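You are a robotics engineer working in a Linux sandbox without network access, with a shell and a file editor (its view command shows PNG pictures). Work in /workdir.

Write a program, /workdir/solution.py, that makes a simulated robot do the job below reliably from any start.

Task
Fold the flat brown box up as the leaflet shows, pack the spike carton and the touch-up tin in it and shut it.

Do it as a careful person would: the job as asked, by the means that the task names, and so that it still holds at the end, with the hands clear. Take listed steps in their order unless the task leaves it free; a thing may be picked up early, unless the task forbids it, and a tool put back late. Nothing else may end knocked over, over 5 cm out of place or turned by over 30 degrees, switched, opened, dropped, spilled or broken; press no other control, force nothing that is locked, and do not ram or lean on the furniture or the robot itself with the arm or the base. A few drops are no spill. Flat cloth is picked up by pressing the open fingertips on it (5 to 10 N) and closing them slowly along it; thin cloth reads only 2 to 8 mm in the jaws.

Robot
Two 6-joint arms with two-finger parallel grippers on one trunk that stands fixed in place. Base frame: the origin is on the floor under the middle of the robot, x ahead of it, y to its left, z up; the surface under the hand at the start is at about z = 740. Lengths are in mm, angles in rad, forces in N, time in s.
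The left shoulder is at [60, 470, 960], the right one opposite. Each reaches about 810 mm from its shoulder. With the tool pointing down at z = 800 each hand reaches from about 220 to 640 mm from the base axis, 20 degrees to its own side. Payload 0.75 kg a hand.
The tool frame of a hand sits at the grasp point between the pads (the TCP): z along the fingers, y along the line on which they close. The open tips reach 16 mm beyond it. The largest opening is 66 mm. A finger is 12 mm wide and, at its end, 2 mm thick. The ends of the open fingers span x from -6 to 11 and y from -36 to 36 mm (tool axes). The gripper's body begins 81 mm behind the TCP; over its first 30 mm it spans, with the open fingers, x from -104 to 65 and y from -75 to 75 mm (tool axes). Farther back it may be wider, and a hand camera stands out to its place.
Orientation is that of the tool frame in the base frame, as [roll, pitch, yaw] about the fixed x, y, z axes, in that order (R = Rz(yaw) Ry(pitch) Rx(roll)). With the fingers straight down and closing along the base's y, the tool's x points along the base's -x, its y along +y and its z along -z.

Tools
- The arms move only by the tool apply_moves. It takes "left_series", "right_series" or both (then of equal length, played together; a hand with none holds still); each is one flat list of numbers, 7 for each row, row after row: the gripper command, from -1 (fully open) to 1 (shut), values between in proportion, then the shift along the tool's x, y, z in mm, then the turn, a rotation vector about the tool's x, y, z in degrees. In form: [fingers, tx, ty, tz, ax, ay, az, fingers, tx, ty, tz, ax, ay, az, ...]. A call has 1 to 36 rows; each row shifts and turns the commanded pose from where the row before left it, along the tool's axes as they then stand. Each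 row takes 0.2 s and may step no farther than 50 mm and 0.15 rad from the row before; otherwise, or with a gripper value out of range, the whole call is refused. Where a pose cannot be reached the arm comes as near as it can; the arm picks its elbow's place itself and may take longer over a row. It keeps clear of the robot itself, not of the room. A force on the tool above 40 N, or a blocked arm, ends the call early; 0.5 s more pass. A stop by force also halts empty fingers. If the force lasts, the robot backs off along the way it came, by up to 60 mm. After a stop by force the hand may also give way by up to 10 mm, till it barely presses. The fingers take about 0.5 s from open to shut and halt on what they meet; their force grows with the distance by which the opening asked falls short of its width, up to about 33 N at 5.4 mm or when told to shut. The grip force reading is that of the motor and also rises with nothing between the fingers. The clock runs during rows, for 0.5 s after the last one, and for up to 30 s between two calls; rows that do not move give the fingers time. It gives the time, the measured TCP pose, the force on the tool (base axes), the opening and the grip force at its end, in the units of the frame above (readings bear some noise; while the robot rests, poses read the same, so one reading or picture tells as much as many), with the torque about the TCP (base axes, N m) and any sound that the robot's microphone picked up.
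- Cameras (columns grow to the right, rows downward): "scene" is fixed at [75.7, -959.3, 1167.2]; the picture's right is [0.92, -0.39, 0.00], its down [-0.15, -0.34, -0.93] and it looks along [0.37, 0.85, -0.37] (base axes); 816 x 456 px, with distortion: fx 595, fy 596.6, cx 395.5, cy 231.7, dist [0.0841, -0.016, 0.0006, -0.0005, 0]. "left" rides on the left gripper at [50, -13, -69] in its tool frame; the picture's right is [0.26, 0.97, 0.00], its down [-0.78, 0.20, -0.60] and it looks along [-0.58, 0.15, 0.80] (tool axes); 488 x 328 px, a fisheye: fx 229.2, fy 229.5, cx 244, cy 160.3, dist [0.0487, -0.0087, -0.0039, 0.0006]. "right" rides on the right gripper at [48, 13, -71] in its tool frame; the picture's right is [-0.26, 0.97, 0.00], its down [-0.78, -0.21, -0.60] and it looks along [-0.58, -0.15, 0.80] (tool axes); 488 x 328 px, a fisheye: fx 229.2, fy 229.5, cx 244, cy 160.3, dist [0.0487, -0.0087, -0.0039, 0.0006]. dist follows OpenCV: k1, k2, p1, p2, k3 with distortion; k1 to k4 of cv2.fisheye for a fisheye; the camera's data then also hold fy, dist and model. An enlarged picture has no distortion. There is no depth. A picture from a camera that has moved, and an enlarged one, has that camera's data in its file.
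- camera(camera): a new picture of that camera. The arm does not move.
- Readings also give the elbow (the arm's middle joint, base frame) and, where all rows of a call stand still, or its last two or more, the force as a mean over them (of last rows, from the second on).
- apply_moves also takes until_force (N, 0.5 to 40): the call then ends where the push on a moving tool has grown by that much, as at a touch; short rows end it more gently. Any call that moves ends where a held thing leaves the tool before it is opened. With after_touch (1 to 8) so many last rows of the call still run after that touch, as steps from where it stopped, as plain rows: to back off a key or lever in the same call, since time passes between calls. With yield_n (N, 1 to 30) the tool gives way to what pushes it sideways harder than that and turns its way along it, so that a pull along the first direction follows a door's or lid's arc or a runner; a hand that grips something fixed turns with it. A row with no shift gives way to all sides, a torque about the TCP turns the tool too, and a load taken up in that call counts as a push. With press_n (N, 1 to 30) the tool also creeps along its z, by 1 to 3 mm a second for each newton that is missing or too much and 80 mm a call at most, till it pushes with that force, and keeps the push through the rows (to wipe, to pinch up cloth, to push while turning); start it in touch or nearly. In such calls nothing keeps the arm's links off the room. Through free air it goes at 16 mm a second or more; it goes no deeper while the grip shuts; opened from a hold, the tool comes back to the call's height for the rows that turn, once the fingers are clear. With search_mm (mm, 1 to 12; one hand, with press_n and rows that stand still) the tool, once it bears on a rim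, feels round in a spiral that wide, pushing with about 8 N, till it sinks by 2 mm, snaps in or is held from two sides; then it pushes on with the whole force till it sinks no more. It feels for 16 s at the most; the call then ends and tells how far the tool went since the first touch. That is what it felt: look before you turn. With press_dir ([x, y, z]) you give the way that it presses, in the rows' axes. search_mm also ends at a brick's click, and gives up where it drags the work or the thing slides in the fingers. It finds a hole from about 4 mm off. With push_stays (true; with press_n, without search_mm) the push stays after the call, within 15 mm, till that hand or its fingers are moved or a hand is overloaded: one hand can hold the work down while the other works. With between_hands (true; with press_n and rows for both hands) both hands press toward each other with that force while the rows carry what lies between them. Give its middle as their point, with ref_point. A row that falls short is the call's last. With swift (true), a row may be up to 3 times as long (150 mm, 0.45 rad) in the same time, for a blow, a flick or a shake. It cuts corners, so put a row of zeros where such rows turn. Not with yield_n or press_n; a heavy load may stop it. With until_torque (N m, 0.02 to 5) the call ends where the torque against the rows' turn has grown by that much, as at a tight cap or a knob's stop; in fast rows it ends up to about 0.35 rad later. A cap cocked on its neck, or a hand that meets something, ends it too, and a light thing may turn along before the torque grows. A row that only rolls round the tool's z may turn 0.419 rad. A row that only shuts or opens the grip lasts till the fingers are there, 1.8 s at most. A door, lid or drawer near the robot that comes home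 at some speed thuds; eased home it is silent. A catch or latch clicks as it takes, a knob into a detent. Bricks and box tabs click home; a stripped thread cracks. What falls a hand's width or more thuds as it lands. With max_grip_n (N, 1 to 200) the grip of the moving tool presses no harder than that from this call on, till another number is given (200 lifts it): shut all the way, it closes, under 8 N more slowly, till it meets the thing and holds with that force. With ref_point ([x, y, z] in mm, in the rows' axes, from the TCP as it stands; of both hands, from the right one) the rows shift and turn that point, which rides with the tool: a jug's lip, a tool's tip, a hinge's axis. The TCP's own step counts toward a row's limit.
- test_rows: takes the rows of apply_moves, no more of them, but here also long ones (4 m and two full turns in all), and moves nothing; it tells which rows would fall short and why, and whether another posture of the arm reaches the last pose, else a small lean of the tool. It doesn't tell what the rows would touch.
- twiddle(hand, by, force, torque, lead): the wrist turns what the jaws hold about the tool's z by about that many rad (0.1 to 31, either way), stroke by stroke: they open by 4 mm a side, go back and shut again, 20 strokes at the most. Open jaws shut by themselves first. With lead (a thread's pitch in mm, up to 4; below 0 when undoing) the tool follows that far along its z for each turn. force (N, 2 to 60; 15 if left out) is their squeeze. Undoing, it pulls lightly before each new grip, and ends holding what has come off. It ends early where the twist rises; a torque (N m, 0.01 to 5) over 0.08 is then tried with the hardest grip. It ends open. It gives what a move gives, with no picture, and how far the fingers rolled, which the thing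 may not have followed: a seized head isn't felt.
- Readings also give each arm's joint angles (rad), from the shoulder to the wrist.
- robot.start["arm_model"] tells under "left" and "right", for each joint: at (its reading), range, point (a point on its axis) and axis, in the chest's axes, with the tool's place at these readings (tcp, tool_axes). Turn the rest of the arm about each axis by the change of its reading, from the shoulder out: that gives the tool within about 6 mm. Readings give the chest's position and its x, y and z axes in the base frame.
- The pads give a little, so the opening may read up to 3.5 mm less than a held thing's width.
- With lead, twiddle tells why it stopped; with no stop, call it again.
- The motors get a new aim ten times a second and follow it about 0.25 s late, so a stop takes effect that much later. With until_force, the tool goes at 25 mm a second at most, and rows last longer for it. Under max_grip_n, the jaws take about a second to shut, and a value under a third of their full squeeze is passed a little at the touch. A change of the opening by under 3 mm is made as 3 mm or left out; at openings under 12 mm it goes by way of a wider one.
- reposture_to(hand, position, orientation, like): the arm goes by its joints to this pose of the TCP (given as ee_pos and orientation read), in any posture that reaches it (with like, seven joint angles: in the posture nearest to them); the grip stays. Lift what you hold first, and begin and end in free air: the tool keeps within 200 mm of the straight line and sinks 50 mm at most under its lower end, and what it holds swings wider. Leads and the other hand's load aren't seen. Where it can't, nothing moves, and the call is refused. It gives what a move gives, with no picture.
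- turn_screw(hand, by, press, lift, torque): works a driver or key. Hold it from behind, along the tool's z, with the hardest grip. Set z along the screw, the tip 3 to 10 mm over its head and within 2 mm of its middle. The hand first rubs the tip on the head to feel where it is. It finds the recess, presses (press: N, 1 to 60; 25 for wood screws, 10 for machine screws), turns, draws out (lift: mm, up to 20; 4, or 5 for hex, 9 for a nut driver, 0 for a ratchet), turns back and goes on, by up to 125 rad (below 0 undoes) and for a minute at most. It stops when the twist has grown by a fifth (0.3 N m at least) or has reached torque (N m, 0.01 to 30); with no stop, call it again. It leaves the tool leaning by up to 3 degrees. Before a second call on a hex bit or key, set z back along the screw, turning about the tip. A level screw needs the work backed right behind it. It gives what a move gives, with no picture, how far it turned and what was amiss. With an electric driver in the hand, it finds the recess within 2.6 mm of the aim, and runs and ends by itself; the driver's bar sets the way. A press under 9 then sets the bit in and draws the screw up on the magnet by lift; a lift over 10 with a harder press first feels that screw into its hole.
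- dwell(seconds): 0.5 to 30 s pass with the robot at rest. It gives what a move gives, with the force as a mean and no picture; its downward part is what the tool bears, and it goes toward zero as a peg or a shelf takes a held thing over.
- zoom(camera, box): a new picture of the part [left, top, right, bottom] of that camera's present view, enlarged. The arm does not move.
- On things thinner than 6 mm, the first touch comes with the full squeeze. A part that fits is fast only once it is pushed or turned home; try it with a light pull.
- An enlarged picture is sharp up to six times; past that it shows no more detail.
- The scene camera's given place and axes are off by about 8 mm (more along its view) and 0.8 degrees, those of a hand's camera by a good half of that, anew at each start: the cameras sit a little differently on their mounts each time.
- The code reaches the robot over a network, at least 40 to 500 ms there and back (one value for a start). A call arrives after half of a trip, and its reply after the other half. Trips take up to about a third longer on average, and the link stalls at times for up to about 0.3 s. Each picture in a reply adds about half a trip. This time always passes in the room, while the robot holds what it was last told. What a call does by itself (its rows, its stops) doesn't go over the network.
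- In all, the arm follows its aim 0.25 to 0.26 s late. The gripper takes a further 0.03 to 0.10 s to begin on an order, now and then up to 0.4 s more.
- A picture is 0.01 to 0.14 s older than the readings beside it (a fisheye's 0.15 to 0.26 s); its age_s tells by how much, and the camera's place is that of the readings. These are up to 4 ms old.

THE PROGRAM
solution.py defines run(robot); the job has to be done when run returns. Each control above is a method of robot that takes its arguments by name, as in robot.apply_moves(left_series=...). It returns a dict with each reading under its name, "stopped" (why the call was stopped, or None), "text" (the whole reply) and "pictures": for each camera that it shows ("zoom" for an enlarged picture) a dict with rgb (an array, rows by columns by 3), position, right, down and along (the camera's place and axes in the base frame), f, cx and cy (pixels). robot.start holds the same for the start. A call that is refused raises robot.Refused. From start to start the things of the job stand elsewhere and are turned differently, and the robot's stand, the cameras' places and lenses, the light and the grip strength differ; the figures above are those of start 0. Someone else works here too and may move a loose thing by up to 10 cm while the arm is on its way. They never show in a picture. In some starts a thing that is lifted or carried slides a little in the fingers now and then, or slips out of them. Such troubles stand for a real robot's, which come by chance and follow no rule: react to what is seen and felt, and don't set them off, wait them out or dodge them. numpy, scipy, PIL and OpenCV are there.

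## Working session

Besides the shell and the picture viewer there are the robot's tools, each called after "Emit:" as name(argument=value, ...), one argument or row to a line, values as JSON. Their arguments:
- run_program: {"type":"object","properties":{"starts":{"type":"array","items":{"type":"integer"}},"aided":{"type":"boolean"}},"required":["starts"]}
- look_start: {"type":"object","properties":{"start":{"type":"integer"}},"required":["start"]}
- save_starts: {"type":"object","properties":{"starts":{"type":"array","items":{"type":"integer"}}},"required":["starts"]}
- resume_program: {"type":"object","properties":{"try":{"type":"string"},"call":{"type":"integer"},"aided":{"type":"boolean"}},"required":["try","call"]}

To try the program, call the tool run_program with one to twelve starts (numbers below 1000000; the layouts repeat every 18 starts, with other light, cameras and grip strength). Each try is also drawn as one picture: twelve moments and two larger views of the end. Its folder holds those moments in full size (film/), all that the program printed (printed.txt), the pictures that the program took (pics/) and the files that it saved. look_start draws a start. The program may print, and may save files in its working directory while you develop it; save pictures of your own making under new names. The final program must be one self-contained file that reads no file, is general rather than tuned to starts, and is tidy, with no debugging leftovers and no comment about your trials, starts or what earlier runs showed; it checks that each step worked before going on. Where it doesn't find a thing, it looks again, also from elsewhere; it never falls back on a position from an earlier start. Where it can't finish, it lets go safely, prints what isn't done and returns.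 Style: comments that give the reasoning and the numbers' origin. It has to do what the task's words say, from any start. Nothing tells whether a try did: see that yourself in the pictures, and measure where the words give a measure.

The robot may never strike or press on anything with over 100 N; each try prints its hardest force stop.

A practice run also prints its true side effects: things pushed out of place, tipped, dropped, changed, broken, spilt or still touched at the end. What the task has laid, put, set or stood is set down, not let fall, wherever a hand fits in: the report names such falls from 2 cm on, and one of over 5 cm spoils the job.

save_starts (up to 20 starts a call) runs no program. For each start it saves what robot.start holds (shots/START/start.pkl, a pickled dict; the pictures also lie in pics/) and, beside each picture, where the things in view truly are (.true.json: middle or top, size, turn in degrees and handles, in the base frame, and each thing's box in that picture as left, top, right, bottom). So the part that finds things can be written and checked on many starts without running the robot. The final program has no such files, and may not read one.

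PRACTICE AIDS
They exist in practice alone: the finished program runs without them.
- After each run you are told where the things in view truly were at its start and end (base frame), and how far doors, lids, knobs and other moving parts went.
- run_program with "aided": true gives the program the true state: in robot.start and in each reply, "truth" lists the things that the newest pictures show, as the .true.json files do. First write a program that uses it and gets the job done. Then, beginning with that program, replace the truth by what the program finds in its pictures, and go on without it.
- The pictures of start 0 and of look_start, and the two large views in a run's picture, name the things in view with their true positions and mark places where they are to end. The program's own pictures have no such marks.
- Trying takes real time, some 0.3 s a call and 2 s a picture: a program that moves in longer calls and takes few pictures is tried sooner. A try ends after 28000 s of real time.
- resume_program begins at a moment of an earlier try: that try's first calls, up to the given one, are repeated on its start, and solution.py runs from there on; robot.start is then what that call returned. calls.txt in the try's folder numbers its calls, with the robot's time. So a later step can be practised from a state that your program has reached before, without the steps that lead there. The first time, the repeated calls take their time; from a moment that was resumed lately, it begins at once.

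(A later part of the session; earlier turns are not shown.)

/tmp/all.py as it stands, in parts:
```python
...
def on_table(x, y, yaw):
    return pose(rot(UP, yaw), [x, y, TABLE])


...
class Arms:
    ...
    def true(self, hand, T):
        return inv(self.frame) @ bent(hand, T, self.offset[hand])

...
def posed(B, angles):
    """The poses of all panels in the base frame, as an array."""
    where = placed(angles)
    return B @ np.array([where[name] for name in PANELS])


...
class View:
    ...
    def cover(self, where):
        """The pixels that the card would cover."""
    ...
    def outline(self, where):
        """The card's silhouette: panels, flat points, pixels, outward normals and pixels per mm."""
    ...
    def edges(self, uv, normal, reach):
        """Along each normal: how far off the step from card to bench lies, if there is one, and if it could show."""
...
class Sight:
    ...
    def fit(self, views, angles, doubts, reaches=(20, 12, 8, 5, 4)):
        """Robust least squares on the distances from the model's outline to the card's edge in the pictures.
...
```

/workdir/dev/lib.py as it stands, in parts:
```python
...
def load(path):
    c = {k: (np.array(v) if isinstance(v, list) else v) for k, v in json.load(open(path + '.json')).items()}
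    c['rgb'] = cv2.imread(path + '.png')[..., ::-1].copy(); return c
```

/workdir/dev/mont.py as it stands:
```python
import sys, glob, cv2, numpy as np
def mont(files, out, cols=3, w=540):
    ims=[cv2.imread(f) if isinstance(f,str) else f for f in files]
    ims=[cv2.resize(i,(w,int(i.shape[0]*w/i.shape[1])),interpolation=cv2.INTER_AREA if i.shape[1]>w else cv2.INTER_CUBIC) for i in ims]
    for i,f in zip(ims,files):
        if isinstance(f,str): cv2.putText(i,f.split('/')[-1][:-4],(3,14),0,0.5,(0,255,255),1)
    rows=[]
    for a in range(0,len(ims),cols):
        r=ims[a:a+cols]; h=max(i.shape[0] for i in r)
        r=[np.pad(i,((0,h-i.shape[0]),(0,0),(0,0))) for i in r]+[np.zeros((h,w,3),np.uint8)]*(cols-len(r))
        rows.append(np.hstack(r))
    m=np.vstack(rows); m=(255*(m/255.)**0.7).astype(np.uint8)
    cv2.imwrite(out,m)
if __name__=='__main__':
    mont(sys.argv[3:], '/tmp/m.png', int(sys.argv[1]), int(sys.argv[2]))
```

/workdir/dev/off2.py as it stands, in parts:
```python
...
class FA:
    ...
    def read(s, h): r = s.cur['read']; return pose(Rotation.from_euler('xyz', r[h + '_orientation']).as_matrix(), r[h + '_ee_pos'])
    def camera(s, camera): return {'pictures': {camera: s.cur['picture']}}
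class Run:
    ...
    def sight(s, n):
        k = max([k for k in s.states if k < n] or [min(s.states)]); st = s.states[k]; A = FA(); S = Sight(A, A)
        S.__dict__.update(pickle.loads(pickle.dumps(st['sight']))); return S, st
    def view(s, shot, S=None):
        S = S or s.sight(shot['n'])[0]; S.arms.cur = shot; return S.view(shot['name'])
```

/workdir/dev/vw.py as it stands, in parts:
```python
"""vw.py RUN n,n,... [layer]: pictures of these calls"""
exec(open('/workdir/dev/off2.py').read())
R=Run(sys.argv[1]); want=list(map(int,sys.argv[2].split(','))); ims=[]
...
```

View /tmp/m.png

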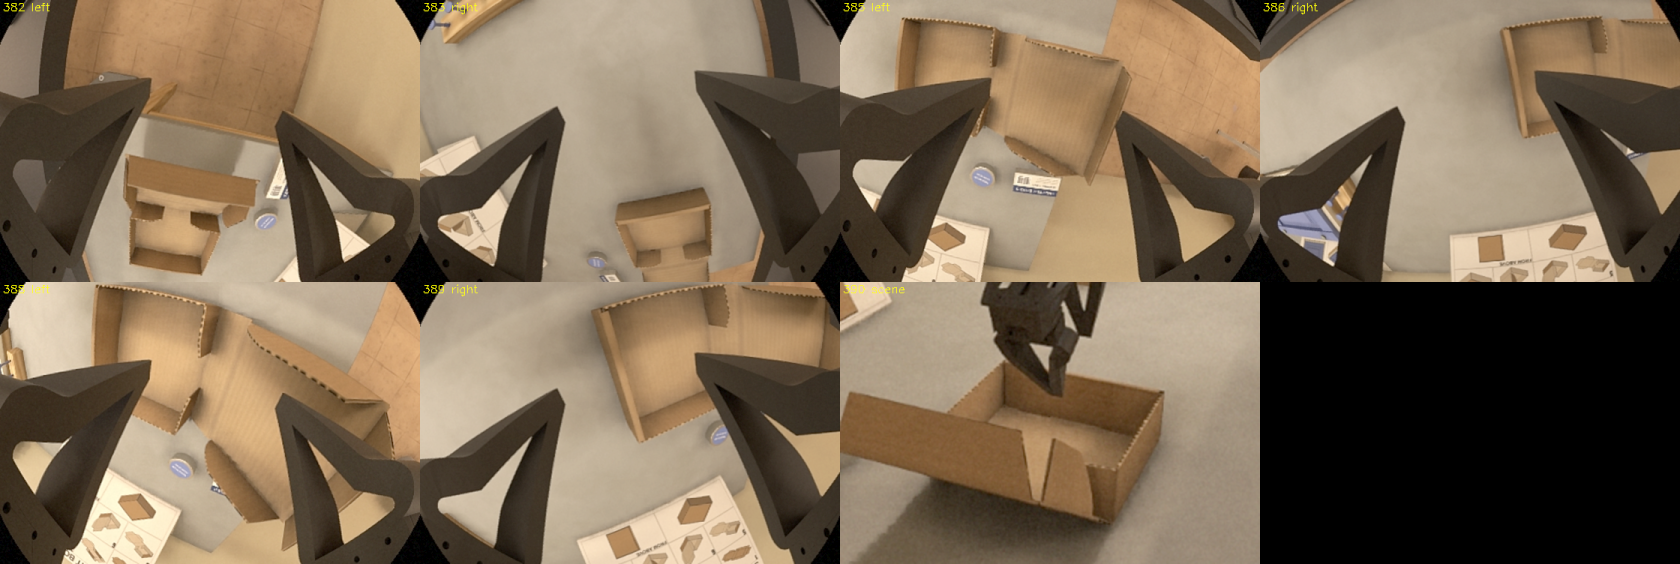

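```bash
cd /workdir; cat > /tmp/a.py <<'E'
exec(open('/workdir/dev/off2.py').read())
ims=[]
for run,n in (('080_start16',199),('080_start16',242),('080_start8',79),('080_start8',77)):
    R=Run(run); s=[k for k in R.shots if k['n']==n][0]; S,st=R.sight(n); v=R.view(s,S); print(S.bench)
    x,P,a,q=S.fit([v],s['angles'],{},(30,20,10,6,4)) if 1 else 0; v.T=S.camera(v,x); print(q)
    where=posed(on_table(*x[:3]),s['angles']); panel,flat,uv,normal,scale=v.outline(where); off,found,could=v.edges(uv,normal,4)
    im=np.ascontiguousarray(s['picture']['rgb'][...,::-1]); t=cv2.cvtColor(np.uint8(np.clip(v.tint*128+64,0,255)),cv2.COLOR_GRAY2BGR)
    for p,f,c in zip(uv,found,could):
        if c: cv2.circle(t,tuple(p.astype(int)),1,(0,255,0) if f else (0,0,255),-1)
    ims+=[im,t]
    if s['name']!='scene': print('card',np.percentile(v.tint[(v.cover(where)>0)&(v.known>0)],[10,50,90]).round(2).tolist())
mont(ims,'/tmp/m.png',4,420)
E
python3 /tmp/a.py
```

```text
{'left': (np.float32(0.3289321), np.float32(5.0104523)), 'right': (np.float32(0.35413772), np.float32(4.895337)), 'scene': (np.float32(0.37100506), np.float32(4.791454))}
[(np.float64(0.5735294117647058), np.int64(68))]
card [0.91, 0.98, 1.25]
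{'left': (np.float32(0.3289321), np.float32(5.0104523)), 'right': (np.float32(0.35413772), np.float32(4.895337)), 'scene': (np.float32(0.37100506), np.float32(4.791454))}
[(np.float64(0.5294117647058824), np.int64(102))]
card [0.15, 0.99, 1.29]
{'left': (np.float32(0.374935), np.float32(4.908097)), 'right': (np.float32(0.38172823), np.float32(4.8927813)), 'scene': (np.float32(0.36312667), np.float32(4.838738))}
[(np.float64(0.08641975308641975), np.int64(81))]
card [-0.06, 0.89, 1.02]
{'left': (np.float32(0.374935), np.float32(4.908097)), 'right': (np.float32(0.38172823), np.float32(4.8927813)), 'scene': (np.float32(0.36312667), np.float32(4.838738))}
[(np.float64(0.02197802197802198), np.int64(273))]
```

View /tmp/m.png

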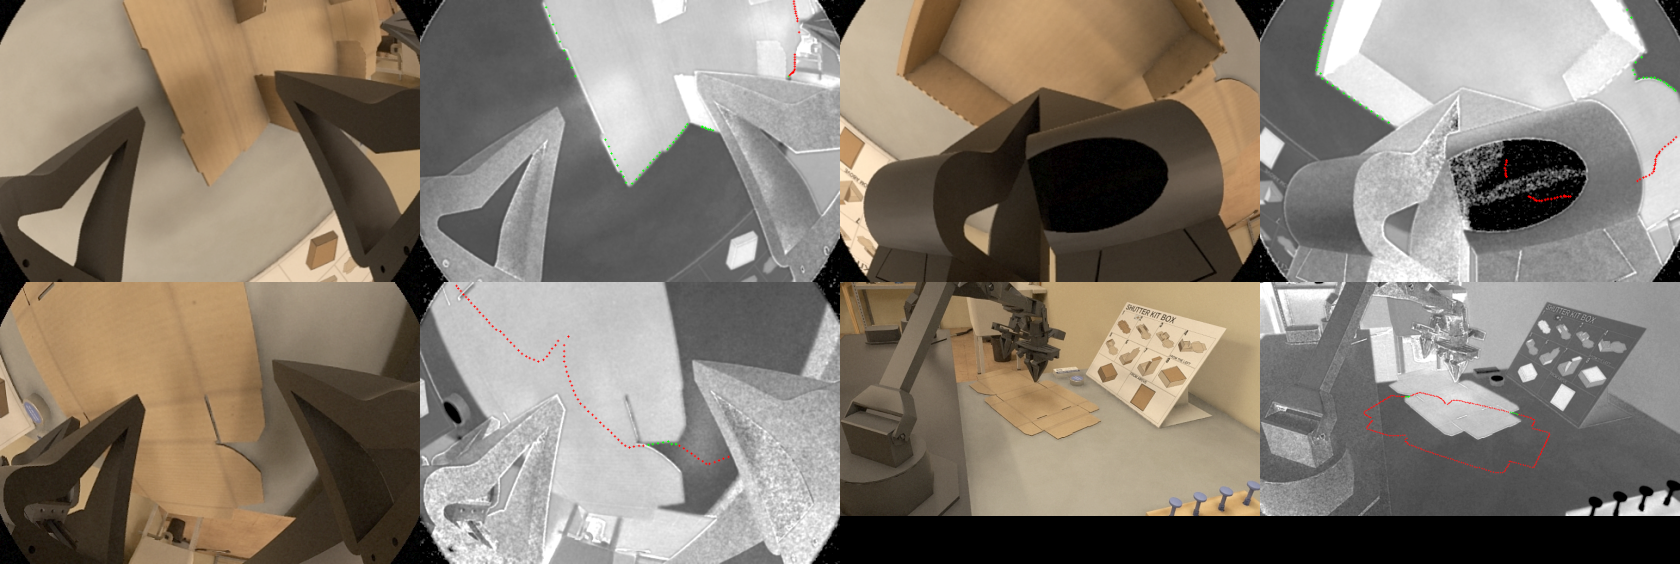

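```bash
cd /workdir; cut -c1-200 runs/080_start1/log.txt | head -20; ls runs/080_start1/pics | grep png | tr '\n' ' '; python3 dev/mont.py 4 420 runs/080_start1/pics/014_left.png runs/080_start1/film/0[2-4]*.png runs/080_start1/pics/03[0-9]_left.png; sed -n 10,20p runs/080_start1/calls.txt
```

```text
begin (453,-159,-18) {'ton': '(595,169,-158)', 'tin': '(334,139,0)'} | box(442,-162,-18) ton(582,164,752,-159,2) tin(325,137,750,0,0)

10 ==== near side  t=11 real=19
10 park spike carton -0.2 | 
10 carry spike carton 19.9 L(-177,236,163)(-2,5,-11) w66 f(7,-3,-2) (640,195,-180) | 
12 item spike carton (592,168,-158) | 
15 grip L(33,353,7)(1,-4,-1) w19 f(1,0,4) | box(445,-154,-17)d(0,9,1) ton(585,162,768,-158,90)
15 trouble the spike carton is not in the jaws | 
31 item spike carton None | box(444,-157,-17)d(0,-3,0) ton(587,161,767,-155,88)
31 item touch-up tin (335,140,0) | 

31 ==== near side  t=48 real=55
31 park spike carton -3.4 | 
31 carry spike carton 12.2 L(-182,225,167)(0,-4,-3) w66 f(7,-3,-1) (670,195,-180) | 
33 item spike carton None | 
33 trouble the spike carton is not where it was | 
48 item spike carton None | 
48 item touch-up tin (335,140,0) | 
Traceback (most recent call last):
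  File "solution.py", line 1788, in run
000_left.png 000_right.png 000_scene.png 002_left.png 003_right.png 006_left.png 007_right.png 009_left.png 010_right.png 011_scene.png 014_left.png 028_left.png 029_right.png 032_left.png 033_right.png 035_left.png 036_right.png 037_scene.png 039_left.png 048_left.png 049_right.png 052_left.png 053_right.png 055_left.png 056_right.png 057_scene.png 10 11.5 s camera
11 21.0 s apply_moves
12 21.2 s camera
13 22.9 s apply_moves
14 24.5 s apply_moves
15 25.8 s apply_moves
16 27.3 s apply_moves
17 29.1 s apply_moves
18 30.4 s apply_moves
19 32.1 s apply_moves
20 33.0 s apply_moves
```

View /tmp/m.png

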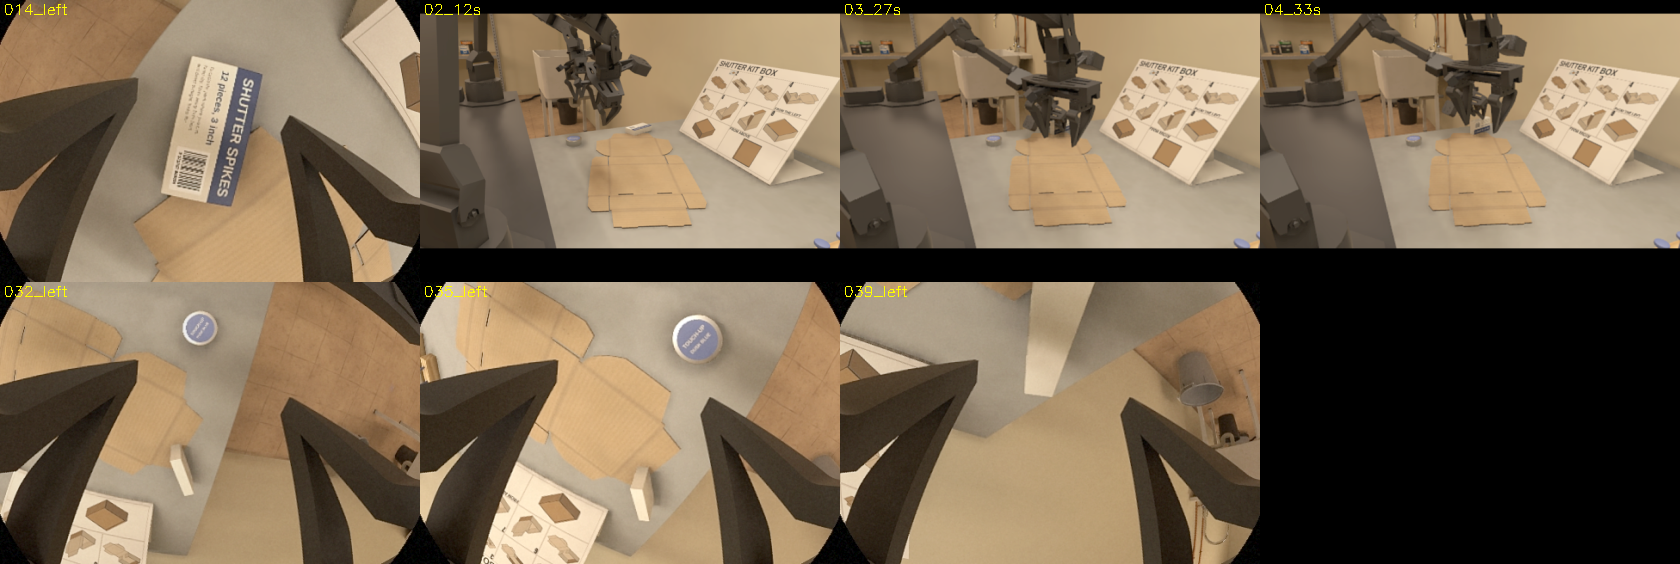

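```bash
cd /workdir; cut -c1-170 runs/080_start8/log.txt | awk '/==== flap/{p=1}/==== lid up/{p=0}p'; cut -c1-170 runs/080_start8/log.txt | grep -A3 " slide " | head -24; cut -c1-170 runs/080_start15/log.txt | awk '/plan/{p=1}p' | head -32; python3 - <<'E'
import json,glob
for i in (0,18,1,19,2,20,7,25,13,31,17,35):
    T={}
    for f in glob.glob(f'/workdir/shots/{i}/pics/*.true.json'): T.update({t['name']: t for t in json.load(open(f))['things']})
    print(i,[(k[-5:],[round(v) for v in t['centre'][:2]],t.get('yaw')) for k,t in T.items() if not k.startswith('flat brown box ')])
E
```

```text
381 ==== flap  t=735 real=905
381 plan m=23 left along(-36,288) side12 flip1 | 
384 look l 0.72/119 err(1,-4,0) d(0,-1,0) | 
387 hold R(-37,178,3)(-1,-10,-1) w0 f(-1,-1,27) | box(400,-117,1)d(0,-2,0)
388 level -0.0 | 
389 edge L(-48,294,-5)(-9,-6,0) w66 f(-3,7,7) | 
390 push L(-46,293,-4)(-8,-5,0) w66 f(-6,22,3) | 
391 lifted L(-52,263,29)(-13,-21,3) w66 f(1,1,-7) | LF=70
394 set L(-39,312,-1)(0,1,-1) w66 f(-4,3,2) | LF=35
396 over L(-40,259,27)(-3,1,0) w47 f(2,2,-1) | LF=112
404 look ls 0.81/118,0.65/225 err(1,-4,-1) d(-1,-1,0) | LF=62

32 slide 30.5 (415,-50,14) {'right': -30, 'left': 230} | 
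35 look r 1.00/67 err(-5,-6,0) d(-1,0,0) | 
39 trouble stopped in row 19 (left hand): the force on the tool passed its limit at 42 N (the readings are from after the stop); the commanded pose is now the measured on
54 item spike carton (598,140,-179) | 
--
65 slide 33.0 (415,-50,14) {'right': -30, 'left': 230} | 
67 look r 1.00/66 err(-5,-6,0) d(0,0,0) | 
77 look rs 0.80/71,0.79/241 err(-4,-6,-1) d(3,-17,5) | box(426,-60,20)d(121,106,-26)
77 plan m=23 right along(-86,36) side0 flip1 | 
--
113 slide 35.0 (357,-105,4) {'right': -30, 'left': 230} | 
115 look r 0.70/96 err(-3,-4,-1) d(0,1,0) | 
125 look rs 0.74/109,0.87/256 err(-3,-4,-1) d(25,6,7) | box(385,-93,12)d(-55,-16,-9)
125 plan m=10 right along(86,-36) side24 flip1 | 
--
164 slide 35.0 (372,-2,0) {'right': -30, 'left': 230} | 
166 look r 0.75/97 err(-1,-4,0) d(0,0,0) | 
176 look rs 0.60/129,0.74/259 err(-1,-4,-1) d(4,-6,2) | BW=-2 box(376,-4,3)d(8,88,-9)
176 plan m=26 left | 
--
283 slide 34.0 (398,-120,0) {'right': 20, 'left': 230} | 
285 look r 0.66/87 err(1,-3,-1) d(0,0,0) | 
295 look rs 0.75/102,0.87/256 err(-1,-3,-1) d(3,16,0) BW-6 | BW=5 box(402,-101,1)d(23,-99,-1)
295 slide 11.0 (398,-120,0) {'right': -30, 'left': 170} | 
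32 plan m=7 left along(86,-36) side24 flip-1 | 
34 look l 1.00/143 err(1,-5,0) d(0,0,0) | 
37 hold R(4,-31,5)(-3,5,-1) w0 f(5,7,29) | box(475,-127,137)d(-1,1,0)
38 level 1.4 | 
39 edge L(108,-35,11)(1,-4,0) w65 f(9,-1,7) | 
40 push L(106,-35,11)(1,-4,0) w66 f(19,-1,2) | 
41 lifted L(87,-36,50)(-1,-5,2) w66 f(22,0,7) | S+=46 box(477,-131,136)d(-4,2,-1)
44 set L(118,-32,20)(0,0,4) w64 f(8,-1,1) | S+=20
45 trouble out of reach | S+=69
60 item spike carton (575,176,2) | S+=34 box(450,-124,138)d(24,14,2)
60 item touch-up tin (228,184,0) | 

60 ==== near side  t=110 real=127
60 plan m=25 left along(86,-36) side12 flip1 | 
62 look l 1.00/68 err(-1,-2,0) d(0,0,0) | 
65 hold R(-1,-30,3)(12,6,-1) w0 f(5,-3,26) | box(473,-128,136)d(-20,-12,-2)
66 set L(114,-33,15)(-3,0,3) w64 f(2,-1,2) | 
68 over L(46,-39,35)(-2,-3,1) w25 f(-5,1,2) | S+=108
69 pressed L(42,-40,28)(-2,-3,1) w27 f(17,-2,10) | S+=119
70 pressed L(38,-39,28)(-6,-2,3) w28 f(22,-3,22) | S+=121 box(475,-131,136)d(-4,1,0)
78 look ls 1.00/81,0.71/217 err(-2,-1,0) d(-24,-10,-2) | S+=71 box(476,-133,136)d(-2,1,0)
Traceback (most recent call last):
  File "solution.py", line 1788, in run
    J.work(); log('DONE', J.status())
    ~~~~~~^^
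  File "solution.py", line 1684, in work
    raise Trouble(f'not done: {what}')
<run_path>.Trouble: not done: near side

end n=78 t=149 real=183
0 [('n box', [348, -198], -157.0), ('arton', [417, 92], 35.0), ('p tin', [304, 113], -9.0)]
18 [('n box', [348, -198], -157.0), ('arton', [417, 92], 35.0), ('p tin', [304, 113], -9.0)]
1 [('n box', [442, -162], -18.0), ('arton', [582, 164], -159.0), ('p tin', [325, 137], 159.0)]
19 [('n box', [442, -162], -18.0), ('arton', [582, 164], -159.0), ('p tin', [325, 137], 159.0)]
2 [('n box', [415, -198], 19.0), ('arton', [338, 221], -23.0), ('p tin', [308, 45], 28.0)]
20 [('n box', [415, -198], 19.0), ('arton', [338, 221], -23.0), ('p tin', [308, 45], 28.0)]
7 [('n box', [457, -117], 137.0), ('arton', [465, 167], 102.0), ('p tin', [336, 133], -59.0)]
25 [('n box', [457, -117], 137.0), ('arton', [465, 167], 102.0), ('p tin', [336, 133], -59.0)]
13 [('n box', [497, -245], 162.0), ('arton', [501, 64], -11.0), ('p tin', [382, 119], 70.0)]
31 [('n box', [497, -245], 162.0), ('arton', [501, 64], -11.0), ('p tin', [382, 119], 70.0)]
17 [('n box', [482, -186], 169.0), ('arton', [564, 74], 19.0), ('p tin', [375, 83], 42.0)]
35 [('n box', [482, -186], 169.0), ('arton', [564, 74], 19.0), ('p tin', [375, 83], 42.0), ('spike', [601, -605], -90.0)]
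```

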